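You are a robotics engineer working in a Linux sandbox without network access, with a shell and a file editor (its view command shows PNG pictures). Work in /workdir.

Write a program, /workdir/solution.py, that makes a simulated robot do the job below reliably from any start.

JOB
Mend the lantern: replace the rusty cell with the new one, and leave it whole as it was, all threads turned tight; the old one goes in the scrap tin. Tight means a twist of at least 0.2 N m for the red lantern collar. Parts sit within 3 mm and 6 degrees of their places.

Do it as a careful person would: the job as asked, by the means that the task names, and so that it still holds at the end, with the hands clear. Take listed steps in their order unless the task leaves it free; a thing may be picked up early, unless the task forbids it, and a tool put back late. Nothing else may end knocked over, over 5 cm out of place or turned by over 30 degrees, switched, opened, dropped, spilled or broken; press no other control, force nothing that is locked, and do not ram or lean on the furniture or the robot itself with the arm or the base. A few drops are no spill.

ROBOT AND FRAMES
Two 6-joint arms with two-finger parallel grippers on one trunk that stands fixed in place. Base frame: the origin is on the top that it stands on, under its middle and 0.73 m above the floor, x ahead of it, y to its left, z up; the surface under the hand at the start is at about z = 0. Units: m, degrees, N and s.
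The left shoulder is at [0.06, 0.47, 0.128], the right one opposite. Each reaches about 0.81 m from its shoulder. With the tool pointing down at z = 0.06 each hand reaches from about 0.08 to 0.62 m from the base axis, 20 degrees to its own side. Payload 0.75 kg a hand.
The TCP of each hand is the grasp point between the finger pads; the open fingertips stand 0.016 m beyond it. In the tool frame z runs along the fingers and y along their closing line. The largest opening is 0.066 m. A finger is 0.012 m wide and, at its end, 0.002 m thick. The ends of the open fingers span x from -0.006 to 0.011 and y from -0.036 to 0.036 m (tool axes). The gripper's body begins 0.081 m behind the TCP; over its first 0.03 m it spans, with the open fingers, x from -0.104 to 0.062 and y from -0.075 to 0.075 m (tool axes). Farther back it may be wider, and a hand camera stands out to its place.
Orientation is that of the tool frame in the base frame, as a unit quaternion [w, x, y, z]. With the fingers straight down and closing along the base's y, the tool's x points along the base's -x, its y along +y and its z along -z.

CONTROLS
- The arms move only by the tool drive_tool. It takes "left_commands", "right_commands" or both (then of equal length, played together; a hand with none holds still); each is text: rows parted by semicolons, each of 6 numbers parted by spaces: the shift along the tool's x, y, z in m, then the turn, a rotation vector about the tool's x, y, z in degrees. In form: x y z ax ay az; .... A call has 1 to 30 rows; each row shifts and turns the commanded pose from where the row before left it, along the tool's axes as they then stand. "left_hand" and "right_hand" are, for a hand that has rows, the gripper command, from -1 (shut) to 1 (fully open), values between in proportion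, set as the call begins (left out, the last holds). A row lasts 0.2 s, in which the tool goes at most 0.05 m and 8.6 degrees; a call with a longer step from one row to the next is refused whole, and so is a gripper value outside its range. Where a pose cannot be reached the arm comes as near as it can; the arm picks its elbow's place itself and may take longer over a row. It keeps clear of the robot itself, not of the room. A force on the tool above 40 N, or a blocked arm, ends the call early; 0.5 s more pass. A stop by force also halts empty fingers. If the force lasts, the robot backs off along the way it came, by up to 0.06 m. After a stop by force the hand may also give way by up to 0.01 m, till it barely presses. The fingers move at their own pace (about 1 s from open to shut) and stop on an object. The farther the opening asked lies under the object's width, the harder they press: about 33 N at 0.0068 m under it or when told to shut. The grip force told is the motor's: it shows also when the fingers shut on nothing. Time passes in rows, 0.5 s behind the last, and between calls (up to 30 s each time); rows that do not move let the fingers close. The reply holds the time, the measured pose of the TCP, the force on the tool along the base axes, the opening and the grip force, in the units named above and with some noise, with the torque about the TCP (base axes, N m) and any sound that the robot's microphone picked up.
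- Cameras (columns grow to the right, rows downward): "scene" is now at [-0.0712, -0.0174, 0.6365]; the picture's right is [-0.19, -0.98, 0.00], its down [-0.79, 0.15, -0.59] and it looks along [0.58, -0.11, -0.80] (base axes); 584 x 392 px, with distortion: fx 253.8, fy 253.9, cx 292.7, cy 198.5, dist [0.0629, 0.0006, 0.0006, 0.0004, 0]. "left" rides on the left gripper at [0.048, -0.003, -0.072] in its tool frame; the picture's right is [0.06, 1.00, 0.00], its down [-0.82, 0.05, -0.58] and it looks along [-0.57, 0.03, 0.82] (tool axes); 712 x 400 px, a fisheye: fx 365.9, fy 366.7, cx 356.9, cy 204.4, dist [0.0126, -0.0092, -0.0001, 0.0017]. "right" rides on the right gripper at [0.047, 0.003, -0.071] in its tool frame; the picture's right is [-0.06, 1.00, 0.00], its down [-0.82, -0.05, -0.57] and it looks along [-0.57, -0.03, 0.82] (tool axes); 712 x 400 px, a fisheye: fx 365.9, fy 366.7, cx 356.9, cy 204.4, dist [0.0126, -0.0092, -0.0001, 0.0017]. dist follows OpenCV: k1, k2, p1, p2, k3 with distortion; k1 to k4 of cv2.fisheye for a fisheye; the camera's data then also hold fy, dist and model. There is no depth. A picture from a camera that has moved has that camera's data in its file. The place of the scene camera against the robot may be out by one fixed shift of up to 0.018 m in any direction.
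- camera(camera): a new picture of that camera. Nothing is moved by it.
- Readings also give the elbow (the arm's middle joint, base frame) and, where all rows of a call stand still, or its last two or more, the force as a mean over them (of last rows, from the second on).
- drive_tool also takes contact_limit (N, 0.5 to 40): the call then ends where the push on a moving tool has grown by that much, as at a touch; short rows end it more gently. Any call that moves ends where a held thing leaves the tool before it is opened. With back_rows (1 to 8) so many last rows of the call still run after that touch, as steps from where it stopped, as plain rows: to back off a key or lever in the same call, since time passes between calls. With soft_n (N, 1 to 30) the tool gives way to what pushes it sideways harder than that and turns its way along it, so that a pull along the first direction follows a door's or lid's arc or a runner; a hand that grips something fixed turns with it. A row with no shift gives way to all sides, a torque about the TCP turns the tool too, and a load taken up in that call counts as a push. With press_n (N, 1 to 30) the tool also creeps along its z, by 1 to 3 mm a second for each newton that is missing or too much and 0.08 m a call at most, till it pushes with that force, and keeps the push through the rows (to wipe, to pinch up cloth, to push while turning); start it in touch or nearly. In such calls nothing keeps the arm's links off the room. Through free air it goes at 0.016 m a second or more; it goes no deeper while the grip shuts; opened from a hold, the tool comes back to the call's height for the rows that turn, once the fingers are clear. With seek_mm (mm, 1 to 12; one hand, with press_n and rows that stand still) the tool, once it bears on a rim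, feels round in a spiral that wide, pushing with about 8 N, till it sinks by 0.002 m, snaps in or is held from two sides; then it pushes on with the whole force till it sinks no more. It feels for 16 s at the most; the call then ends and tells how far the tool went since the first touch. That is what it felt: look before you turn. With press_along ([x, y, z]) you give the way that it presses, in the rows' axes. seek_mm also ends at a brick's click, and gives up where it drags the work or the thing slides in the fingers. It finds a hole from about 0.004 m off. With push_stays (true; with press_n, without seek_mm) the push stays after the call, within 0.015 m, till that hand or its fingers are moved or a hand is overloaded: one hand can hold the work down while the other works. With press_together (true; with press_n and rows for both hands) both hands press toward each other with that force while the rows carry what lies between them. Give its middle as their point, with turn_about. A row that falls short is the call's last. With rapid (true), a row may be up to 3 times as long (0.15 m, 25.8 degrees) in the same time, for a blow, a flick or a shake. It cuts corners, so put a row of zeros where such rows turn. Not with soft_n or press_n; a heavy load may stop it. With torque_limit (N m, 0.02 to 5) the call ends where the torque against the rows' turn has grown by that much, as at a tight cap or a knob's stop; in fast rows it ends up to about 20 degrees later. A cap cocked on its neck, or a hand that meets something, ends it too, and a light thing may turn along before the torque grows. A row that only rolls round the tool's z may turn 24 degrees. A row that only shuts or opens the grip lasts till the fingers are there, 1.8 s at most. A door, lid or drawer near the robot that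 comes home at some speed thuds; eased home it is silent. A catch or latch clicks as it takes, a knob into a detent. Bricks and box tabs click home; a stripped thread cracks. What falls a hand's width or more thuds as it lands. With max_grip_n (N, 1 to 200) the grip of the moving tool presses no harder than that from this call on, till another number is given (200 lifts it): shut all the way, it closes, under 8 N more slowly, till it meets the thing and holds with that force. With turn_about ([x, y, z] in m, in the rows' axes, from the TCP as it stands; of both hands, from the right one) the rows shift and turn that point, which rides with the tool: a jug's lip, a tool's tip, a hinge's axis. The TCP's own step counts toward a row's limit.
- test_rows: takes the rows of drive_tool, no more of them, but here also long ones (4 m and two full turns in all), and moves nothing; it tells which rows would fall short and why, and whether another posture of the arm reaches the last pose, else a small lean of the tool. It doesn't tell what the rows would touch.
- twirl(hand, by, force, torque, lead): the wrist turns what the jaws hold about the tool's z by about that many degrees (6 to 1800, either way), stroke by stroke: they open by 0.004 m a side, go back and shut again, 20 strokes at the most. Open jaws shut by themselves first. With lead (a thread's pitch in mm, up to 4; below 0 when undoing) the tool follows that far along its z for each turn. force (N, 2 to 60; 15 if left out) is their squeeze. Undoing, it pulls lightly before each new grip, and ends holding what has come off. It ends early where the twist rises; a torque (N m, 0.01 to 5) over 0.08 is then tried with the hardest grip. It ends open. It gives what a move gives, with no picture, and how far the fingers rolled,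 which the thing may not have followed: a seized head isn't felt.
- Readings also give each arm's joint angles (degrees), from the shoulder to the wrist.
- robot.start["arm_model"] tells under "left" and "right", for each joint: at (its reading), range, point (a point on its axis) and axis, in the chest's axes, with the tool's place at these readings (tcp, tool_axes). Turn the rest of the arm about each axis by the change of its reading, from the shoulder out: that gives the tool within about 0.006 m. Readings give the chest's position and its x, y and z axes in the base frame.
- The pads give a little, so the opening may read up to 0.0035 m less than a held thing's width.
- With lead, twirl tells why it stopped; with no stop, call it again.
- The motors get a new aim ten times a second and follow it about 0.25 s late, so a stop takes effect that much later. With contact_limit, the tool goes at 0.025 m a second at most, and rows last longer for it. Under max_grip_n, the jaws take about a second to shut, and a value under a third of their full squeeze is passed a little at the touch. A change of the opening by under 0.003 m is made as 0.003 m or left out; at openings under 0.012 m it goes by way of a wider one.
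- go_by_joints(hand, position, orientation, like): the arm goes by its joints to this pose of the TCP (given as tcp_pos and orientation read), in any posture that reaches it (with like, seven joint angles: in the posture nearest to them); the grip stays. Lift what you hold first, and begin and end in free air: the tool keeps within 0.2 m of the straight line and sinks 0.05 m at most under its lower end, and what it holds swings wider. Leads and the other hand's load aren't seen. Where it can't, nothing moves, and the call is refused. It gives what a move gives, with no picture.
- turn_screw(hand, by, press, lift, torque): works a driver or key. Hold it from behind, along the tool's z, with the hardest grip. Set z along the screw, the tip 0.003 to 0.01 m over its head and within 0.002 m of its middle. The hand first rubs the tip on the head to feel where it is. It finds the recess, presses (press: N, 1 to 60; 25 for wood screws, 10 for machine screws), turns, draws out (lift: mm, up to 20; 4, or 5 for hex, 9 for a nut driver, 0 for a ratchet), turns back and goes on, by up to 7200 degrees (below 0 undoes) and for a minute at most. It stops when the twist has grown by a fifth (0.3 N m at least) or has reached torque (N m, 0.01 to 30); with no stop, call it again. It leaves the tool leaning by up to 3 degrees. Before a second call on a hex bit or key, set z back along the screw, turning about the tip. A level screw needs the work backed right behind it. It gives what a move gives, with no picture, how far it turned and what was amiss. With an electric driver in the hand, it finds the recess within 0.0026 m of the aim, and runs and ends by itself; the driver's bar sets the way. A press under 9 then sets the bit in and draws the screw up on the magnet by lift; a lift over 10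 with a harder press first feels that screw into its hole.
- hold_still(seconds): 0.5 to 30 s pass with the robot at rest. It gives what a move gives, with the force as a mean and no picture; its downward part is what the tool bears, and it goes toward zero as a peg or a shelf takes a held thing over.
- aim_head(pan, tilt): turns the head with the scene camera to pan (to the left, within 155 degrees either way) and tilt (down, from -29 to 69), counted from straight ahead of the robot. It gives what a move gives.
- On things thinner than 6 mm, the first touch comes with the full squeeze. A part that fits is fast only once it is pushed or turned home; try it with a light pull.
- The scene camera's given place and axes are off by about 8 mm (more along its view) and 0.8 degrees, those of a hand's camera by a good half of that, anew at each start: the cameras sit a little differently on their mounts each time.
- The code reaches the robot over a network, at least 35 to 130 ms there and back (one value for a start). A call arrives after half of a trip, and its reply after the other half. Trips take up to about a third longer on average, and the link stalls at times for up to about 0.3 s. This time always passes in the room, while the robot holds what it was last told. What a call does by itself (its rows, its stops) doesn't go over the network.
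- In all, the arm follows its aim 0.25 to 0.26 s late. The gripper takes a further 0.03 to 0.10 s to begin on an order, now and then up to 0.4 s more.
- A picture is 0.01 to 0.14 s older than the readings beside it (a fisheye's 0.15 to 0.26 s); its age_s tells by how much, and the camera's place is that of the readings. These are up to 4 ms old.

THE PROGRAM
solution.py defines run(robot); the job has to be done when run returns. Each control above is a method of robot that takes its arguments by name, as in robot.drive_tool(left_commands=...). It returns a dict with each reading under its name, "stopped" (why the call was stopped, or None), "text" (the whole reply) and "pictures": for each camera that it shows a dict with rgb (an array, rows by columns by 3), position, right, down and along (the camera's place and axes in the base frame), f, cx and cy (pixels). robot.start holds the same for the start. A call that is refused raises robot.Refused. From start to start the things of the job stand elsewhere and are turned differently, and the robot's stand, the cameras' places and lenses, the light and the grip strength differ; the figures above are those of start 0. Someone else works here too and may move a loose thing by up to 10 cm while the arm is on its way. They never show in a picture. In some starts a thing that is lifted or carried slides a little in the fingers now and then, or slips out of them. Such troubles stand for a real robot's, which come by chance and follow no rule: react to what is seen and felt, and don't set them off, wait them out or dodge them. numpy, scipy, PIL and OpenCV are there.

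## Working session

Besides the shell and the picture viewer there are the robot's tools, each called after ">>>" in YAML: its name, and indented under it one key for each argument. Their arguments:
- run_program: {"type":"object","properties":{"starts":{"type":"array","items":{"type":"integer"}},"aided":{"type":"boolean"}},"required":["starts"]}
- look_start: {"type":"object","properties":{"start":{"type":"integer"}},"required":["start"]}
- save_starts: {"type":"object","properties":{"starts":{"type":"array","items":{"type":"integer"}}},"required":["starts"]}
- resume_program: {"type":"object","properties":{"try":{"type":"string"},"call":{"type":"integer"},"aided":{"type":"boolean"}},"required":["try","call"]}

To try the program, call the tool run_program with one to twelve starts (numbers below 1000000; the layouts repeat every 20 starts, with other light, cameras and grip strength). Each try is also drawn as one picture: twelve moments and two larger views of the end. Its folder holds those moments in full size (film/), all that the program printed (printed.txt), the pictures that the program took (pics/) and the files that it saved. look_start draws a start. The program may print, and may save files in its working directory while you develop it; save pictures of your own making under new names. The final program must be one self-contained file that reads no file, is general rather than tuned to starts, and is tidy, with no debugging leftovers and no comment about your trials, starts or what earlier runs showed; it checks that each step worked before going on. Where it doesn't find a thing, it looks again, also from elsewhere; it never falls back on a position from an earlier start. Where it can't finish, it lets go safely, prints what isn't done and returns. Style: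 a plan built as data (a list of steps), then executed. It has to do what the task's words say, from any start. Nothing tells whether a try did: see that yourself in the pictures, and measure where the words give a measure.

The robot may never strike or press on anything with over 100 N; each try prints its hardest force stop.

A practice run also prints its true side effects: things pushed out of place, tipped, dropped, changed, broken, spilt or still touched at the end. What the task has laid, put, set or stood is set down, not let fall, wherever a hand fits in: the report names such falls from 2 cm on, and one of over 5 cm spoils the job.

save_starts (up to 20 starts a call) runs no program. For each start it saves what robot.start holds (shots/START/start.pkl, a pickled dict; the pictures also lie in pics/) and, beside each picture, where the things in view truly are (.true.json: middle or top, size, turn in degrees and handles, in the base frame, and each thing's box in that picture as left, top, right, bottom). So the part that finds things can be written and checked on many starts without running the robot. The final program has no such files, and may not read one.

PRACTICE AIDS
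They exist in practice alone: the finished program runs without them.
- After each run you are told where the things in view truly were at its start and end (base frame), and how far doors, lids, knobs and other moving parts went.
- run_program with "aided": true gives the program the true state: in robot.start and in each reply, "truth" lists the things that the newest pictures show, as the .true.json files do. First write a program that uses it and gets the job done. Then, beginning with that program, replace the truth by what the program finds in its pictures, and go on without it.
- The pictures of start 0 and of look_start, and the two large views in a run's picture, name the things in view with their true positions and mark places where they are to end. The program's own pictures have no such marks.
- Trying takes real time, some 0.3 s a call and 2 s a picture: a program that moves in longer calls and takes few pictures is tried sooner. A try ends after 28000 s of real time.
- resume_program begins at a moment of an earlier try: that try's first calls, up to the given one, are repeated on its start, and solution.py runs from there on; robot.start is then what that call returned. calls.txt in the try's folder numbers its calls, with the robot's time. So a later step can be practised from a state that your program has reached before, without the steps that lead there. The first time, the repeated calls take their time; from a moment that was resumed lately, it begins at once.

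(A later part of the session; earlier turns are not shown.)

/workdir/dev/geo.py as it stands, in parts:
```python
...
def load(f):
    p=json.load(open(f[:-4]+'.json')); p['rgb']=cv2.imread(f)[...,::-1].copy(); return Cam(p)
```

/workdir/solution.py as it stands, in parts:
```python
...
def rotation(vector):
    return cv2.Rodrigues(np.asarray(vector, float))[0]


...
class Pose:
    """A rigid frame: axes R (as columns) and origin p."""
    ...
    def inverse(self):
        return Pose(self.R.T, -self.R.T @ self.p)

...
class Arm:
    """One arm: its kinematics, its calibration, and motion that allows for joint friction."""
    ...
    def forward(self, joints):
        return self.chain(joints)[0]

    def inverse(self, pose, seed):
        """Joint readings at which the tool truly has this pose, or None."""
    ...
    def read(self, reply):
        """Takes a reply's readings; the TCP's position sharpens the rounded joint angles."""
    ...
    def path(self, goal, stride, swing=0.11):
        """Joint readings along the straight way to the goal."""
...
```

```bash
cd /workdir; cat > dev/fr.py <<'E'
import sys,pickle,time;sys.path.insert(0,'.')
from solution import *
class R: pass
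def series(f,h):
    st,log=pickle.load(open(f,'rb'))[:2];r=R();r.start=st;a=Arm(r,h);C=a.forward(a.joints);qc=a.joints;out=[]
    for n,k,q in log:
        if n=='camera': continue
        cs=[]
        if n=='drive_tool' and h+'_commands' in k:
            for row in k[h+'_commands'].split(';'):
                v=np.array(row.split(),float);C=C@Pose(rotation(np.radians(v[3:])),v[:3]);x=a.inverse(C,qc);qc=qc if x is None else x;cs.append(qc)
        a.read(q);out.append((n,np.degrees(cs),np.degrees(qc),np.degrees(a.joints),q['clock']))
    return out
if __name__=='__main__':
    S=series('runs/005_start8/log.pkl','left')
    for i in range(24,60):
        print(i,len(S[i][1]),' | '.join('%5.2f %5.2f %5.2f'%(S[i][2][j]-S[i-1][2][j],S[i][3][j]-S[i-1][3][j],S[i][2][j]-S[i][3][j]) for j in range(6)))
E
python3 dev/fr.py
```

```text
24 0  0.00 -0.01 -0.15 |  0.00 -0.02 -0.88 |  0.00  0.07  0.39 |  0.00  0.10  0.25 |  0.00 -0.01 -0.30 |  0.00  0.00 -0.33
25 8 13.59 13.44  0.00 | 37.23 36.22  0.12 | -67.10 -66.81  0.10 | -18.52 -18.19 -0.08 | 47.39 47.18 -0.08 | 53.75 53.30  0.12
26 1 -0.60 -0.44 -0.16 | -0.11  0.22 -0.21 |  1.23 -0.06  1.39 |  0.04 -0.12  0.08 | -0.80 -0.07 -0.82 | -0.02  0.00  0.11
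27 1  0.59  0.48 -0.04 | -0.92 -0.00 -1.12 |  0.46  0.80  1.05 |  0.31 -0.01  0.39 | -0.18 -0.39 -0.60 | -0.01  0.00  0.09
28 1 -0.63 -0.51 -0.17 | -0.14 -0.02 -1.24 | -1.04 -0.14  0.15 |  0.11  0.30  0.20 |  0.68  0.17 -0.09 | -0.01 -0.00  0.08
29 1  0.82  0.76 -0.11 |  1.84  0.41  0.19 | -1.41 -1.37  0.11 | -0.50 -0.48  0.18 |  0.34  0.33 -0.08 |  0.26  0.20  0.14
30 1 -0.69 -0.57 -0.23 |  0.32  0.36  0.14 | -0.05 -0.23  0.29 |  0.66  0.31  0.53 | -0.04  0.09 -0.20 | -0.02  0.10  0.02
31 1  0.63  0.31  0.09 | -1.07  0.17 -1.10 |  0.95  0.29  0.95 | -0.03  0.30  0.20 | -0.46 -0.30 -0.37 | -0.38 -0.40  0.04
32 1 -0.43 -0.06 -0.28 | -0.13 -0.05 -1.18 | -0.87 -1.09  1.17 | -0.31 -0.12  0.01 |  0.73  1.08 -0.72 |  0.75  0.60  0.18
33 1 -1.54 -1.71 -0.11 | -2.60 -2.21 -1.57 |  7.98  8.42  0.73 | -0.18 -0.20  0.04 | -5.08 -5.47 -0.33 | -2.25 -1.80 -0.26
34 1  0.55  0.53 -0.09 | -0.48 -0.38 -1.67 | -1.97 -1.31  0.07 |  0.06 -0.09  0.19 |  1.41  1.28 -0.20 |  0.02 -0.10 -0.14
35 1 -0.73 -0.78 -0.03 | -0.10 -0.27 -1.50 |  0.87  0.39  0.55 |  0.31  0.41  0.09 | -0.89 -0.87 -0.22 |  0.38  0.10  0.14
36 1  0.80  0.72  0.05 |  1.19 -0.04 -0.27 | -1.05 -0.51  0.01 | -0.63 -0.49 -0.05 |  1.00  0.65  0.13 | -0.06  0.10 -0.02
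37 1  2.30  2.53 -0.19 |  0.45 -0.04  0.22 | -1.52 -1.41 -0.10 |  0.55  0.28  0.22 |  1.26  1.31  0.08 |  2.65  2.40  0.23
38 1 -0.61 -0.71 -0.08 |  0.50  0.74 -0.02 | -0.12 -0.75  0.53 | -0.41 -0.21  0.02 | -0.56  0.03 -0.51 |  0.07  0.10  0.20
39 1  0.85  0.73  0.03 | -1.18  0.08 -1.28 |  1.40  0.67  1.26 |  0.47  0.21  0.28 | -0.04 -0.12 -0.44 | -0.42 -0.00 -0.23
40 1 -0.63 -0.44 -0.15 | -0.15 -0.05 -1.37 | -0.80  0.02  0.44 | -0.42 -0.22  0.08 |  0.08 -0.01 -0.35 |  0.00 -0.30  0.07
41 1  1.18  1.06 -0.04 | -2.93 -2.73 -1.58 |  7.80  7.50  0.75 |  0.48  0.22  0.33 | -4.25 -4.19 -0.41 |  1.31  1.40 -0.01
42 1 -0.63 -0.44 -0.23 | -0.29 -0.32 -1.56 | -1.28 -0.60  0.07 | -0.43 -0.22  0.12 |  0.08 -0.09 -0.25 | -0.94 -0.90 -0.05
43 1  0.56  0.23  0.10 |  0.13 -0.27 -1.16 |  0.85  0.59  0.33 |  0.47  0.21  0.38 |  0.46 -0.02  0.23 |  0.81  0.30  0.47
44 1 -0.42 -0.11 -0.21 |  0.92 -0.03 -0.21 | -1.27 -0.92 -0.02 | -0.42 -0.10  0.06 |  0.09  0.39 -0.07 |  0.09  0.50  0.05
45 1 -1.05 -1.25 -0.01 |  3.49  2.78  0.50 | -6.83 -6.29 -0.55 |  0.05 -0.02  0.13 |  3.72  3.32  0.33 | -1.89 -1.80 -0.03
46 1  0.64  0.54  0.09 |  0.82  0.77  0.56 | -0.56 -0.67 -0.44 |  0.29  0.21  0.21 |  0.42  0.49  0.25 |  0.76  0.50  0.23
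47 1 -0.65 -0.30 -0.25 |  0.05  0.27  0.33 |  0.88 -0.14  0.58 | -0.51 -0.50  0.19 | -0.59 -0.02 -0.32 | -0.59 -0.40  0.04
48 1  0.40  0.02  0.13 | -1.24  0.01 -0.92 |  0.19 -0.10  0.86 |  0.67  0.51  0.35 | -0.01  0.30 -0.63 |  0.66  0.70  0.01
49 1 -1.93 -1.93  0.13 | -2.24 -1.64 -1.52 |  3.76  3.93  0.69 | -0.52 -0.01 -0.16 | -1.69 -1.94 -0.38 | -2.44 -2.40 -0.03
50 1  0.76  0.83  0.06 | -0.69 -0.65 -1.55 | -0.87 -0.19  0.01 | -0.14 -0.19 -0.11 |  0.72  0.38 -0.03 |  0.81  0.70  0.08
51 1 -0.82 -0.71 -0.06 | -0.04 -0.25 -1.34 |  0.85  0.25  0.61 |  0.05 -0.00 -0.06 | -0.67 -0.43 -0.27 | -0.74 -0.50 -0.16
52 1  0.64  0.59 -0.02 |  1.23 -0.06 -0.05 | -0.93 -0.65  0.34 |  0.04 -0.20  0.19 |  0.78  0.73 -0.23 |  0.61  0.50 -0.05
53 1 -0.62 -0.56 -0.08 |  6.99  6.63  0.30 | -12.68 -12.20 -0.15 |  0.26  0.31  0.14 |  5.90  5.58  0.09 | -0.66 -0.60 -0.11
54 1  0.68  0.64 -0.04 |  0.45  0.63  0.12 | -0.49 -1.13  0.50 | -0.43 -0.52  0.23 |  0.32  0.61 -0.20 |  0.79  0.40  0.29
55 1 -0.71 -0.58 -0.17 | -1.20  0.10 -1.18 |  1.41  0.50  1.40 |  0.77  0.61  0.39 | -0.80 -0.20 -0.80 | -0.46 -0.30  0.13
56 1  0.62  0.29  0.17 | -0.19 -0.09 -1.29 |  0.14 -0.70  2.25 | -0.52 -0.10 -0.02 | -0.09  0.49 -1.38 |  0.69  0.80  0.02
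57 1 -0.42 -0.09 -0.17 | -4.09 -3.79 -1.59 |  9.84 11.12  0.97 | -0.04 -0.20  0.13 | -5.61 -6.58 -0.41 | -0.96 -0.90 -0.04
58 1  0.37  0.01  0.19 | -0.40 -0.33 -1.67 | -1.97 -1.23  0.23 |  0.46  0.41  0.18 |  1.43  1.19 -0.16 |  0.78  0.30  0.44
59 1 -0.02  0.03  0.14 | -0.07 -0.28 -1.46 |  0.10 -0.09  0.41 | -0.62 -0.43 -0.01 | -0.77 -0.80 -0.13 |  0.06  0.40  0.10
```

```bash
cd /workdir; ls; ls src dev runs; wc -l src/*.py; cat src/10_base.py
```

```text
dev
pics
runs
shots
solution.py
src
start0
dev:
F.pkl
G.pkl
a3.py
ba1.py
ba2.py
crop.py
d1.pkl
d2.pkl
e1.py
e2.py
e3.py
e4.py
fing.py
fit1.py
fr.py
geo.py
k1.py
k2.py
kin.py
lib0.py
m.png
m2.png
mont.py
ortho.png
rec.py
scene0.png
scene1.png
t1.py
tab.py
tex.py

runs:
002_start0
003_start0
003_start6
003_start8
004_start0
004_start6
005_start0
005_start6
005_start8

src:
10_base.py
20_arm.py
30_calib.py
  185 src/10_base.py
  167 src/20_arm.py
  182 src/30_calib.py
  534 total
import cv2
import numpy as np
from scipy.optimize import least_squares
from scipy.spatial.transform import Rotation

UP = np.array([0.0, 0.0, 1.0])
TOOL_DOWN = np.diag([-1.0, 1.0, -1.0])
MAX_OPENING = 0.066


class Trouble(Exception):
    """A step cannot be finished."""


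# ---------------------------------------------------------------- geometry

def rotation(vector):
    return cv2.Rodrigues(np.asarray(vector, float))[0]


def rotation_vector(matrix):
    return Rotation.from_matrix(matrix).as_rotvec()


def about_z(angle):
    return rotation([0.0, 0.0, angle])


def unit(v):
    return v / (np.linalg.norm(v, axis=-1, keepdims=True) + 1e-12)


def at_height(point, z):
    return np.array([point[0], point[1], z])


def gap(a, b):
    return float(np.hypot(a[0] - b[0], a[1] - b[1]))


def bearing(a, b):
    return float(np.arctan2(b[1] - a[1], b[0] - a[0]))


def wrapped(angle, period=2 * np.pi):
    return (angle + period / 2) % period - period / 2


class Pose:
    """A rigid frame: axes R (as columns) and origin p."""

    def __init__(self, R, p):
        self.R, self.p = np.asarray(R, float), np.asarray(p, float)

    def __matmul__(self, other):
        return Pose(self.R @ other.R, self.R @ other.p + self.p)

    def inverse(self):
        return Pose(self.R.T, -self.R.T @ self.p)

    def apply(self, points):
        return np.asarray(points) @ self.R.T + self.p

    def local(self, points):
        return (np.asarray(points) - self.p) @ self.R

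    def shifted(self, shift):
        return Pose(self.R, self.p + shift)

    def nudged(self, x):
        """Shifted by x[:3] and turned about its origin by x[3:], both in the parent's axes."""
        return Pose(rotation(x[3:6]) @ self.R, self.p + x[:3])

    def error_to(self, other):
        return np.r_[other.p - self.p, rotation_vector(other.R @ self.R.T)]


def hand_pose(point, yaw, lean=0.0, roll=0.0):
    """Fingers down, the camera looking towards yaw, the fingertips leaning that way by lean."""
    return Pose(about_z(yaw) @ rotation([0, -lean, 0]) @ rotation([roll, 0, 0]) @ TOOL_DOWN, point)


def yaw_of(pose):
    return float(np.arctan2(-pose.R[0, 1], pose.R[1, 1]))


# ---------------------------------------------------------------- pictures

class View:
    """A picture with its lens and its camera's pose."""

    def __init__(self, data):
        self.rgb = np.asarray(data["rgb"], np.float32)
        self.f = np.array([data["f"], data.get("fy", data["f"])])
        self.centre = np.array([data["cx"], data["cy"]])
        self.k = np.r_[data.get("dist", []), np.zeros(5)]
        self.fisheye = data.get("model") == "fisheye"
        u, _, v = np.linalg.svd(np.array([data["right"], data["down"], data["along"]], float).T)
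        self.pose = Pose(u @ v, data["position"])
        self.joints = None
        self.opening = None

    def pixels(self, points, pose=None):
        x, y, z = np.moveaxis((pose or self.pose).local(points), -1, 0)
        k = self.k
        if self.fisheye:
            r = np.hypot(x, y) + 1e-12
            t = np.arctan2(r, z)
            s = np.minimum(t * t, 2.5)
            scale = t * (1 + s * (k[0] + s * (k[1] + s * (k[2] + s * k[3])))) / r
        else:
            z = np.maximum(z, 1e-3)
            s = (x * x + y * y) / (z * z)
            scale = (1 + s * (k[0] + s * k[1])) / z
        return np.stack([x * scale, y * scale], -1) * self.f + self.centre

    def rays(self, pixels):
        q = (np.asarray(pixels, float) - self.centre) / self.f
        d = np.linalg.norm(q, axis=-1, keepdims=True) + 1e-12
        t, k = d, self.k
        for _ in range(8):
            s = t * t
            t = d / (1 + s * (k[0] + s * (k[1] + self.fisheye * s * (k[2] + s * k[3]))))
        t = t if self.fisheye else np.arctan(t)
        return np.concatenate([q / d * np.sin(t), np.cos(t)], -1) @ self.pose.R.T

    def on_plane(self, pixels, z):
        rays = self.rays(pixels)
        return self.pose.p + rays * (z - self.pose.p[2]) / np.minimum(rays[..., 2:], -1e-3)

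    def inside(self, pixels, margin=4):
        size = np.array(self.rgb.shape[1::-1])
        return np.all((pixels >= margin) & (pixels <= size - 1 - margin), axis=-1)


def sample(image, pixels):
    """The image's values at these (fractional) pixels."""
    flat = np.asarray(pixels, np.float32).reshape(-1, 2)
    count = len(flat)
    flat = np.concatenate([flat, np.zeros((1024 - count % 1024, 2), np.float32)]).reshape(-1, 1024, 2)
    values = cv2.remap(image, flat, None, cv2.INTER_LINEAR, borderMode=cv2.BORDER_REPLICATE)
    return values.reshape(-1, *image.shape[2:])[:count].reshape(*np.shape(pixels)[:-1], *image.shape[2:])


def redness(rgb):
    return (rgb[..., 0] - rgb[..., 1]) / (rgb.sum(-1) + 30)


def blueness(rgb):
    return (rgb[..., 2] - rgb[..., 0]) / (rgb.sum(-1) + 30)


def ramp(value, low, high):
    return np.clip((value - low) / (high - low), 0, 1)


def image_normals(view, pose, points, tangents):
    """Pixels of a contour, and its normals there (to the left of the tangents' way)."""
    pixels = view.pixels(points, pose)
    along = unit(view.pixels(points + 1e-4 * unit(tangents), pose) - pixels)
    return pixels, np.stack([along[:, 1], -along[:, 0]], -1)


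def find_edges(view, pixels, normals, reach, rate):
    """Seeks along each normal the step that rate(inner colour, outer colour) likes best."""
    steps = np.arange(-reach - 2, reach + 2.01, 0.5)
    profile = sample(view.rgb, pixels[:, None] + normals[:, None] * steps[:, None])
    slope = np.linalg.norm(profile[:, 6:-2] - profile[:, 2:-6], axis=-1)
    steps = steps[4:-4]
    merit = rate(profile[:, :-8], profile[:, 8:]) * np.sqrt(slope) * np.exp(-0.5 * (steps / (reach + 1)) ** 2)
    found = pixels + normals * steps[merit.argmax(1), None]
    fine = np.arange(-2.5, 2.51, 0.5)
    for _ in range(2):
        profile = sample(view.rgb, found[:, None] + normals[:, None] * fine[:, None])
        profile = profile - profile[:, :1]
        rise = profile[:, -1:]
        share = np.clip((profile * rise).sum(-1) / ((rise * rise).sum(-1) + 1), 0, 1)
        found = found + normals * (2.5 - 0.25 * (share[:, 1:] + share[:, :-1]).sum(1))[:, None]
    return found, (merit.max(1) > 1.0) & view.inside(found)


def solve(residuals, start, scale):
    """Robust least squares; residuals are in standard deviations."""
    return least_squares(residuals, start, loss="soft_l1", x_scale=scale, max_nfev=25).x
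```

```bash
cd /workdir; cat src/20_arm.py; cat src/30_calib.py
```

```text
# ---------------------------------------------------------------- arms

JOINTS = [0, 1, 3, 4, 5, 6]
OFFSET_SPREAD = np.radians([1.0, 0.8, 0.8, 2.0, 2.0, 2.0])
FRICTION_BAND = np.radians([0.22, 0.6, 0.45, 0.2, 0.3, 0.25])


class Arm:
    """One arm: its kinematics, its calibration, and motion that allows for joint friction."""

    def __init__(self, robot, side):
        self.robot, self.side = robot, side
        start = robot.start
        model, chest = start["arm_model"][side], np.array(start["chest position"])
        self.home_joints = np.radians(model["at"])[JOINTS]
        self.limits = np.radians(model["range"])[JOINTS]
        self.pivots = np.array(model["point"])[JOINTS] + chest
        self.axes = unit(np.array(model["axis"])[JOINTS])
        u, _, v = np.linalg.svd(np.array(model["tool_axes"]).T)
        self.home = Pose(u @ v, np.array(model["tcp"]) + chest)
        self.shoulder = self.pivots[1]
        self.offsets = np.zeros(6)
        self.band = FRICTION_BAND.copy()
        self.slack = np.zeros(6)
        self.read(start)
        self.given_mount = self.pose.inverse() @ View(start["pictures"][side]).pose
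        self.mount = self.given_mount
        self.command = self.joints.copy()

    def chain(self, joints):
        """The tool's pose and the Jacobian at these joint angles."""
        R, t, pivots, axes = np.eye(3), np.zeros(3), [], []
        for pivot, axis, angle in zip(self.pivots, self.axes, joints - self.home_joints):
            pivots.append(R @ pivot + t)
            axes.append(R @ axis)
            turn = rotation(axis * angle)
            t, R = t + R @ (pivot - turn @ pivot), R @ turn
        pose = Pose(R, t) @ self.home
        return pose, np.vstack([np.cross(axes, pose.p - np.array(pivots)).T, np.array(axes).T])

    def forward(self, joints):
        return self.chain(joints)[0]

    def inverse(self, pose, seed):
        """Joint readings at which the tool truly has this pose, or None."""
        joints = seed + self.offsets
        for _ in range(40):
            now, jacobian = self.chain(joints)
            error = now.error_to(pose)
            if np.abs(error).max() < 1e-5:
                joints = joints - self.offsets
                within = (joints > self.limits[:, 0] + 0.04) & (joints < self.limits[:, 1] - 0.04)
                return joints if within.all() else None
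            step = np.linalg.solve(jacobian.T @ jacobian + 1e-6 * np.eye(6), jacobian.T @ error)
            joints = joints + step * min(1.0, 0.4 / np.abs(step).max())
        return None

    def reaches(self, pose):
        """Whether the pose lies well within reach, in the usual elbow-up posture."""
        heading = bearing(self.shoulder, pose.p)
        seed = self.home_joints.copy()
        seed[1:5] = np.radians([10, 80, 0, 90])
        for joint, wanted in ((0, heading), (5, yaw_of(pose))):
            now, jacobian = self.chain(seed)
            has = bearing(self.shoulder, now.p) if joint == 0 else yaw_of(now)
            seed[joint] += wrapped(wanted - has) * np.sign(jacobian[5, joint])
        seed[5] = wrapped(seed[5])
        joints = self.inverse(pose, seed)
        return joints is not None and joints[2] > np.radians(20)

    @property
    def pose(self):
        """The tool's true pose."""
        return self.forward(self.joints + self.offsets)

    def read(self, reply):
        """Takes a reply's readings; the TCP's position sharpens the rounded joint angles."""
        side = self.side
        joints = np.radians(reply[side + "_joint angles"])[JOINTS]
        pose, jacobian = self.chain(joints)
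        lever = jacobian[:3]
        miss = np.array(reply[side + "_tcp_pos"]) - pose.p
        self.joints = joints + lever.T @ np.linalg.solve(lever @ lever.T + 0.06 * np.eye(3), miss)
        self.opening = reply[side + "_gripper_width"]
        self.squeeze = reply[side + "_gripper_force"]
        self.force = np.array(reply[side + "_force"])
        self.moment = np.array(reply[side + "_moment"])
        self.reply = reply

    def call(self, control, **arguments):
        self.read(getattr(self.robot, control)(**arguments))
        return self.reply

    def send(self, commands, opening=None, **options):
        """Drives the commanded pose through these joint angles, one row each."""
        if opening is not None:
            options[self.side + "_hand"] = float(np.clip(2 * opening / MAX_OPENING - 1, -1, 1))
        poses = [self.forward(joints) for joints in [self.command, *commands]]
        steps = [a.inverse() @ b for a, b in zip(poses, poses[1:])]
        rows = [" ".join(f"{v:.5f}" for v in np.r_[s.p, np.degrees(rotation_vector(s.R))]) for s in steps]
        reply = self.call("drive_tool", **{self.side + "_commands": ";".join(rows)}, **options)
        self.command = commands[-1]
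        if reply["stopped"]:
            self.forget_command()
        return reply

    def forget_command(self):
        self.command, self.slack = self.joints.copy(), np.zeros(6)

    def path(self, goal, stride, swing=0.11):
        """Joint readings along the straight way to the goal."""
        start = self.pose
        error = start.error_to(goal)
        count = int(max(1, np.ceil(np.linalg.norm(error[:3]) / stride), np.ceil(np.linalg.norm(error[3:]) / swing)))
        joints, way = self.joints, []
        for i in range(1, count + 1):
            joints = self.inverse(start.nudged(error * i / count), joints)
            if joints is None:
                raise Trouble(f"the {self.side} arm cannot reach {goal.p.round(3)}")
            way.append(joints)
        return way

    def follow(self, way, **options):
        """Runs along a path in free air, leading each joint by its friction band."""
        for first in range(0, len(way), 28):
            before, command, slack = self.joints, self.command, self.slack
            rest = command - before - slack
            commands, last, lead = [], before, slack
            for joints in way[first:first + 28]:
                step = joints - last
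                lead = np.where(np.abs(step) > 5e-4, 0.85 * self.band * np.sign(step), 0.8 * lead)
                if not commands and len(way) > 1:
                    commands.append(last + rest + lead)
                commands.append(joints + rest + lead)
                last = joints
            reply = self.send(commands, **options)
            if reply["stopped"]:
                return reply
            moved = self.joints - before
            slack = np.clip(self.command - self.joints - rest, -self.band, self.band)
            sliding = (moved * lead > 0) & (np.abs(moved) > 2e-3) & (np.abs(step) > 5e-4)
            self.slack = np.where(sliding, 0.85 * self.band * np.sign(moved), slack)
        return reply

    def move(self, goal, stride=0.03, within=None, **options):
        """Goes straight to a true pose; with within (m), corrects until it is that near."""
        for _ in range(8):
            reply = self.follow(self.path(goal, stride), **options)
            if reply["stopped"]:
                raise Trouble(f"the {self.side} arm was stopped: {reply['stopped']}")
            error = self.pose.error_to(goal)
            if within is None or np.linalg.norm(error * [1, 1, 0.5, 0.06, 0.06, 0.02]) < within:
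                break
            options = {}

    def set_opening(self, opening, **options):
        self.send([self.command] * 3, opening=opening, **options)

    def look(self):
        """A picture from the hand's camera, taken at rest, with its true pose."""
        self.call("hold_still", seconds=0.5)
        view = View(self.robot.camera(camera=self.side)["pictures"][self.side])
        view.joints, view.opening = self.joints, self.opening
        view.pose = self.pose @ self.mount
        return view


# ---------------------------------------------------------------- calibration

# Outer, end and inner edge of the +y finger (tool frame, y counted from its pad).
FINGER_EDGES = 1e-3 * np.array([[[8.4, 2.0, 16.0], [13.9, 14.3, -12.0]],
                                [[5.9, -0.4, 16.3], [-5.9, 0.5, 15.5]],
                                [[-1.7, 0.0, 16.0], [-23.9, 6.2, -45.0]]])
FOOT_HALF, FOOT_TOP, FRAME_TOP, SCREW_HALF, SCREW_RADIUS = 0.046, 0.0355, 0.011, 0.057, 0.0035
CORNERS = np.array([[1, 1], [-1, 1], [-1, -1], [1, -1]], float)
SCREWS = np.c_[CORNERS * SCREW_HALF, np.full(4, FRAME_TOP)]
LANTERN_TOP = 0.124


def finger_contour(opening):
    """Points and tangents of both fingers' outlines; the normals will point off the fingers."""
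    points, tangents = [], []
    for (a, b), count, way in zip(FINGER_EDGES, (12, 4, 14), (1, -1, -1)):
        ends = (0.2, 0.8) if count == 4 else (0.1, 1.0)
        points.append(a + np.linspace(*ends, count)[:, None] * (b - a) + [0, opening / 2, 0])
        tangents.append(np.tile(way * (b - a), (count, 1)))
    points, tangents = np.vstack(points), np.vstack(tangents)
    return np.vstack([points, points * [1, -1, 1]]), np.vstack([tangents, tangents * [-1, 1, -1]])


def finger_step(inner, outer):
    return ramp(inner.max(-1), 95, 70) * ramp(outer.max(-1) - inner.max(-1), 20, 50)


def see_fingers(view, mount, reach):
    """A function that tells how far a camera mount misses the fingers in this picture."""
    points, tangents = finger_contour(view.opening)
    pixels, normals = image_normals(view, mount, points, tangents)
    found, good = find_edges(view, pixels, normals, reach, finger_step)
    return lambda pose: ((view.pixels(points[good], pose) - found[good]) * normals[good]).sum(1)


def mount_prior(given, mount):
    error = given.error_to(mount)
    return np.r_[error[:3] @ given.R / [0.004, 0.004, 0.008], error[3:] / 0.005]


def fit_mount(view, given):
    """Where the camera sits on the gripper, from the fingers' outlines."""
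    points, tangents = finger_contour(view.opening)
    normals = image_normals(view, given, points, tangents)[1]
    bright = cv2.GaussianBlur(ramp(view.rgb.max(2), 55, 95), (0, 0), 3)
    side = np.arange(-0.015, 0.0151, 0.0015)
    shifts = np.stack(np.meshgrid(side, side, np.arange(-0.026, 0.027, 0.002)), -1).reshape(-1, 3) @ given.R.T
    pixels = view.pixels(points - shifts[:, None], given)
    contrast = (sample(bright, pixels + 5 * normals) - sample(bright, pixels - 5 * normals)).sum(1)
    mount = given.shifted(shifts[contrast.argmax()])
    for reach in (10, 5, 3):
        misses = see_fingers(view, mount, reach)
        mount = mount.nudged(solve(lambda x: np.r_[misses(mount.nudged(x)) / 0.5,
                                                   mount_prior(given, mount.nudged(x))], np.zeros(6), 1e-3))
    return mount if (np.abs(misses(mount)) < 1.5).sum() > 36 else None


def behind_cylinder(eye, points, radius, bottom, top):
    """Which points an upright cylinder round the origin hides from the eye."""
    line = points[:, None] + (eye - points)[:, None] * np.linspace(0.01, 0.9, 50)[:, None]
    return ((np.hypot(line[..., 0], line[..., 1]) < radius) & (line[..., 2] > bottom) & (line[..., 2] < top)).any(1)


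def red_step(inner, outer):
    return ramp(redness(inner), 0.2, 0.3) * ramp(redness(inner) - redness(outer), 0.05, 0.2) \
        * ramp(outer.sum(-1) - inner.sum(-1), -30, 10)


def see_foot(view, camera, reach):
    """Misses of the red foot's outline, as a function of the camera's pose in the lantern's frame."""
    points, tangents = [], []
    for a, b in zip(CORNERS * FOOT_HALF, np.roll(CORNERS, -1, 0) * FOOT_HALF):
        facing = camera.p[:2] @ unit(a + b) > FOOT_HALF + 0.03 * camera.p[2]
        line = a + np.linspace(0.08, 0.92, 14)[:, None] * (b - a)
        points.append(np.c_[line * 1.025, np.full(14, FRAME_TOP - 0.001)] if facing
                      else np.c_[line, np.full(14, FOOT_TOP - 0.002)])
        tangents.append(np.tile(np.r_[a - b, 0], (14, 1)))
    points, tangents = np.vstack(points), np.vstack(tangents)
    pixels, normals = image_normals(view, camera, points, tangents)
    found, good = find_edges(view, pixels, normals, reach, red_step)
    good &= ~behind_cylinder(camera.p, points, 0.031, FOOT_TOP, LANTERN_TOP)
    return lambda pose: ((view.pixels(points[good], pose) - found[good]) * normals[good]).sum(1)


def find_screw(view, camera, screw):
    """The pixel of a screw head's middle: a colourless disc in the wooden frame."""
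    side = np.linspace(-3.6, 3.6, 49) * SCREW_RADIUS
    grid = np.stack([*np.meshgrid(side, side), np.zeros((49, 49))], -1)
    radius = np.linalg.norm(grid, axis=-1) / SCREW_RADIUS
    middle = screw.copy()
    for attempt in range(4):
        pixels = view.pixels(middle + grid, camera)
        rgb = sample(view.rgb, pixels)
        tint = rgb[..., 0] - rgb[..., 2]
        wood = np.median(tint[(radius > 1.4) & (radius < 1.9)])
        if attempt == 0:
            discs = cv2.GaussianBlur(tint, (0, 0), 4) - cv2.GaussianBlur(tint, (0, 0), 8)
            middle += grid.reshape(-1, 3)[np.where(radius < 1.5, discs, np.inf).argmin()]
            continue
        depth = wood - np.percentile(tint[radius < 1.5], 15)
        if depth < 18 or not view.inside(pixels[radius < 1.6], 0).all():
            return None
        loss = (wood - tint) / depth
        weight = ramp(loss, 0.3, 0.7) * (radius < 1.6)
        middle += (weight[..., None] * grid).sum((0, 1)) / weight.sum()
    if (loss[(radius > 1.35) & (radius < 1.75)] > 0.6).mean() > 0.08 or (loss[radius < 0.7] > 0.5).mean() < 0.8:
        return None
    return view.pixels(middle, camera)


def see_screws(view, camera):
    """Misses of the frame's screws, as a function of the camera's pose in the lantern's frame."""
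    hidden = behind_cylinder(camera.p, SCREWS, 0.032, FOOT_TOP, LANTERN_TOP)
    seen = [(screw, find_screw(view, camera, screw)) for screw in SCREWS[~hidden]]
    points = np.array([screw for screw, pixel in seen if pixel is not None]).reshape(-1, 3)
    found = np.array([pixel for _, pixel in seen if pixel is not None]).reshape(-1, 2)
    return lambda pose: (view.pixels(points, pose) - found).ravel()


def match_foot(view, near):
    """The foot's rough pose: the red square that best fits the picture near this point."""
    side = np.arange(-0.14, 0.1401, 0.002)
    grid = np.stack([*np.meshgrid(near[0] + side, near[1] + side), np.full((len(side),) * 2, 0.03)], -1)
    pixels = view.pixels(grid)
    rgb = sample(view.rgb, pixels)
    red = (ramp(redness(rgb), 0.2, 0.3) * view.inside(pixels)).astype(np.float32)
    best, patch = (0.0, None), np.stack(np.meshgrid(*[np.arange(-35, 36) * 0.002] * 2), -1)
    for yaw in np.radians(np.arange(-45, 45, 5)):
        size = np.abs(patch @ about_z(yaw)[:2, :2]).max(-1)
        square = (size < FOOT_HALF) * 1.0 - (size > FOOT_HALF + 0.004) * (size < FOOT_HALF + 0.016)
        fit = cv2.matchTemplate(red, square.astype(np.float32), cv2.TM_CCORR) / (square > 0).sum()
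        row, column = np.unravel_index(fit.argmax(), fit.shape)
        if fit.max() > best[0]:
            best = (fit.max(), Pose(about_z(yaw), at_height(grid[row + 35, column + 35], 0.0)))
    return best[1] if best[0] > 0.45 else None


def fit_camera(view, lantern):
    """The camera's pose in the lantern's frame from this picture alone, or None."""
    rough = match_foot(view, lantern.p)
    if rough is None:
        return None
    start = camera = Pose(lantern.R, rough.p).inverse() @ view.pose
    for reach in (14, 9, 5, 3):
        foot, screws = see_foot(view, camera, reach), see_screws(view, camera)

        def misses(x):
            pose = camera.nudged(x)
            return np.r_[foot(pose) / 3, screws(pose) / (0.5 if reach < 9 else 3),
                         start.error_to(pose) / np.repeat([0.015, 0.04], 3)]
        camera = camera.nudged(solve(misses, np.zeros(6), 1e-3))
    return camera if (np.abs(foot(camera)) < 2.5).sum() > 10 else None


def calibrate(arm, views, cameras, lantern, lantern_known):
    """Fits joint offsets, camera mount and lantern pose to the screws, foot and fingers in the views.

    Returns the lantern's pose, the number of screws that agree, and their mean miss in pixels."""
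    for _ in range(2):
        screws = [see_screws(view, camera) for view, camera in zip(views, cameras)]
        feet = [see_foot(view, camera, 3) for view, camera in zip(views, cameras)]
        fingers = [see_fingers(view, arm.mount, 3) for view in views]

        def unpack(x):
            offsets, mount = arm.offsets + x[:6], arm.mount.nudged(x[6:12])
            frame = lantern.nudged([x[12], x[13], 0, 0, 0, x[14]])
            return offsets, mount, frame, [frame.inverse() @ arm.forward(v.joints + offsets) @ mount for v in views]

        def misses(x):
            offsets, mount, frame, poses = unpack(x)
            return np.concatenate([offsets / OFFSET_SPREAD, mount_prior(arm.given_mount, mount),
                                   x[12:] / (1e-4 if lantern_known else 0.1)]
                                  + [m(pose) / 0.3 for m, pose in zip(screws, poses)]
                                  + [m(pose) / 3.0 for m, pose in zip(feet, poses)]
                                  + [m(mount) / len(views) ** 0.5 for m in fingers])
        arm.offsets, arm.mount, lantern, cameras = unpack(solve(misses, np.zeros(15), 1e-3))
    for view, camera in zip(views, cameras):
        view.pose = lantern @ camera
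    miss = np.linalg.norm(np.concatenate([m(c) for m, c in zip(screws, cameras)]).reshape(-1, 2), axis=1)
    return lantern, int((miss < 1.5).sum()), float(np.minimum(miss, 3).sum() / max(len(miss), 1))
```

```bash
cd /workdir; cat dev/rec.py; cat dev/e4.py; cat dev/tab.py; cat dev/mont.py dev/crop.py
```

```text
import pickle, time
np.set_printoptions(precision=4, suppress=True, linewidth=200)
class Rec:
    def __init__(s, robot):
        s._r=robot; s.start=robot.start; s.Refused=robot.Refused; s.log=[]; s.f=open('notes.txt','w'); s.last=robot.start
    def __getattr__(s, name):
        def f(**k):
            r=getattr(s._r,name)(**k)
            s.log.append((name,k,r))
            if 'clock' in r: s.last=r
            extra=[l for l in r['text'].split('\n') if l and not l.startswith(('clock','left','right','chest','head pan','taken'))]
            if extra or r['stopped']: s.note('   [%s]'%name,r['stopped'],extra)
            return r
        return f
    def note(s,*a): print('#%d t%.0f'%(len(s.log),s.last['clock']),*a,file=s.f,flush=True)
    def dump(s,extra=None): pickle.dump((s.start,s.log,extra),open('log.pkl','wb'))
def truth(r,name):
    for t in (r['truth']['things'] if isinstance(r['truth'],dict) else r['truth']):
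        if t['name']==name and 'centre' in t: return t
def mm(v): return (np.asarray(v)*1000).round(1)
def dg(v): return np.degrees(v).round(2)
SURVEY=[(0,0,0,0.045,0.17),(50,0,0,0.04,0.17),(50,0,0,0.09,0.22),(0,20,15,0.09,0.18),(-50,0,0,0.04,0.17),(-50,-12,-15,0.02,0.19),(0,0,0,0.1,0.16),(-10,0,0,0.02,0.2),
 (0,10,-15,0.07,0.17),(90,0,0,0.05,0.17),(30,-15,0,0.0,0.17),(-30,25,0,0.11,0.15)]
def survey(rb,arm,lantern,known,poses):
    views,cams=[],[]
    base=bearing(arm.shoulder,lantern.p)
    for yaw,lean,roll,back,z in poses:
        yaw=base+np.radians(yaw); lean=np.radians(lean); roll=np.radians(roll)
        for extra in range(0,40,5):
            R=rotation(np.radians(extra)*np.array([np.sin(base),-np.cos(base),0]))
            g=hand_pose([0,0,0],yaw,lean,roll); g.p=about_z(yaw)@[-back,-np.tan(roll)*(z-.03),z]
            g=Pose(R@g.R,lantern.p+R@g.p)
            if arm.reaches(g): break
        arm.move(g); rb.note('view',extra,mm(arm.pose.error_to(g)[:3]),dg(arm.pose.error_to(g)[3:]))
        v=arm.look()
        if not views:
            arm.mount=fit_mount(v,arm.given_mount); v.pose=arm.pose@arm.mount
            if not known: lantern=match_foot(v,lantern.p)
        c=fit_camera(v,lantern)
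        if c is None: rb.note('no fit'); continue
        views.append(v);cams.append(c)
    t=time.time();lantern,n,m=calibrate(arm,views,cams,lantern,known)
    rb.note('calib',n,m,dg(arm.offsets),mm(arm.mount.p),mm(lantern.p),dg(rotation_vector(lantern.R)),time.time()-t)
    return lantern,views
def run(robot):
    rb=Rec(robot); rng=np.random.default_rng(0)
    try:
        left,right=Arm(rb,'left'),Arm(rb,'right')
        L=np.array(truth(robot.start,'red lantern collar')['centre']); L[2]=0
        right.move(hand_pose([0.22,-0.3,0.22],0.5))
        lantern,views=survey(rb,left,Pose(np.eye(3),L),False,SURVEY)
        yaw=bearing(left.shoulder,L)
        for i in range(12):
            g=hand_pose(lantern.p+[0,0,0.17]+rng.normal(0,.008,3),yaw)
            out=[]
            for k in range(4):
                left.move(g); e=left.pose.error_to(g); out.append(str(mm(e[:3]))+' %.1f'%np.degrees(np.linalg.norm(e[3:5])))
            rb.note(*out)
        left.move(hand_pose([0.22,0.33,0.22],-0.5))
        survey(rb,right,lantern,True,[s for s in SURVEY if abs(s[0])<60])
    finally: rb.dump()
import json,pickle,numpy as np,cv2
for s in range(20):
    d=pickle.load(open(f'shots/{s}/start.pkl','rb'))
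    seen={}
    for c in ['scene','left','right']:
        for t in json.load(open(f'shots/{s}/pics/000_{c}.true.json'))['things']:
            if 'centre' in t: seen[t['name']]=t
    print('---',s,d['left_tcp_pos'],d['right_tcp_pos'],d['head pan, tilt'],d['pictures']['scene']['position'], d['arm_model']['left']['point'][1], d['chest position'])
    for n,t in seen.items(): print('   ',n,t['centre'],t['size'],t['yaw'],t['foot_top_z'])
ims=[pickle.load(open(f'shots/{s}/start.pkl','rb'))['pictures']['scene']['rgb'] for s in range(20)]
for k in range(2):
    rows=[np.hstack(ims[k*9+i*3:k*9+i*3+3]) for i in range(3)]
    cv2.imwrite(f'dev/scene{k}.png',np.vstack(rows)[...,::-1])
import sys,cv2,numpy as np
# usage: mont.py out cols scale rot files...
out,cols,sc,rot=sys.argv[1],int(sys.argv[2]),float(sys.argv[3]),int(sys.argv[4])
ims=[]
for f in sys.argv[5:]:
    im=cv2.imread(f)
    if rot: im=im[::-1,::-1].copy()
    im=cv2.resize(im,(int(712*sc),int(400*sc)),interpolation=cv2.INTER_CUBIC if sc>1 else cv2.INTER_AREA)
    cv2.putText(im,f.split('/')[-1][:-4],(4,16),0,0.5,(0,255,255),1)
    ims.append(im)
while len(ims)%cols: ims.append(ims[0]*0)
cv2.imwrite(out,np.vstack([np.hstack(ims[i:i+cols]) for i in range(0,len(ims),cols)]))
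import sys,cv2,numpy as np
# crop.py out scale x0 y0 x1 y1 files (side by side, grid ticks)
out,sc=sys.argv[1],int(sys.argv[2]);x0,y0,x1,y1=map(int,sys.argv[3:7]);ims=[]
for f in sys.argv[7:]:
    im=cv2.resize(cv2.imread(f)[y0:y1,x0:x1],None,fx=sc,fy=sc,interpolation=cv2.INTER_CUBIC)
    for x in range((x0+19)//20*20,x1,20):
        X=int((x-x0+.5)*sc);cv2.line(im,(X,0),(X,8),(0,255,255),1);cv2.putText(im,str(x),(X-10,20),0,0.35,(0,255,255),1)
    for y in range((y0+19)//20*20,y1,20):
        Y=int((y-y0+.5)*sc);cv2.line(im,(0,Y),(8,Y),(0,255,255),1);cv2.putText(im,str(y),(10,Y+4),0,0.35,(0,255,255),1)
    ims.append(im)
cv2.imwrite(out,np.hstack(ims))
```

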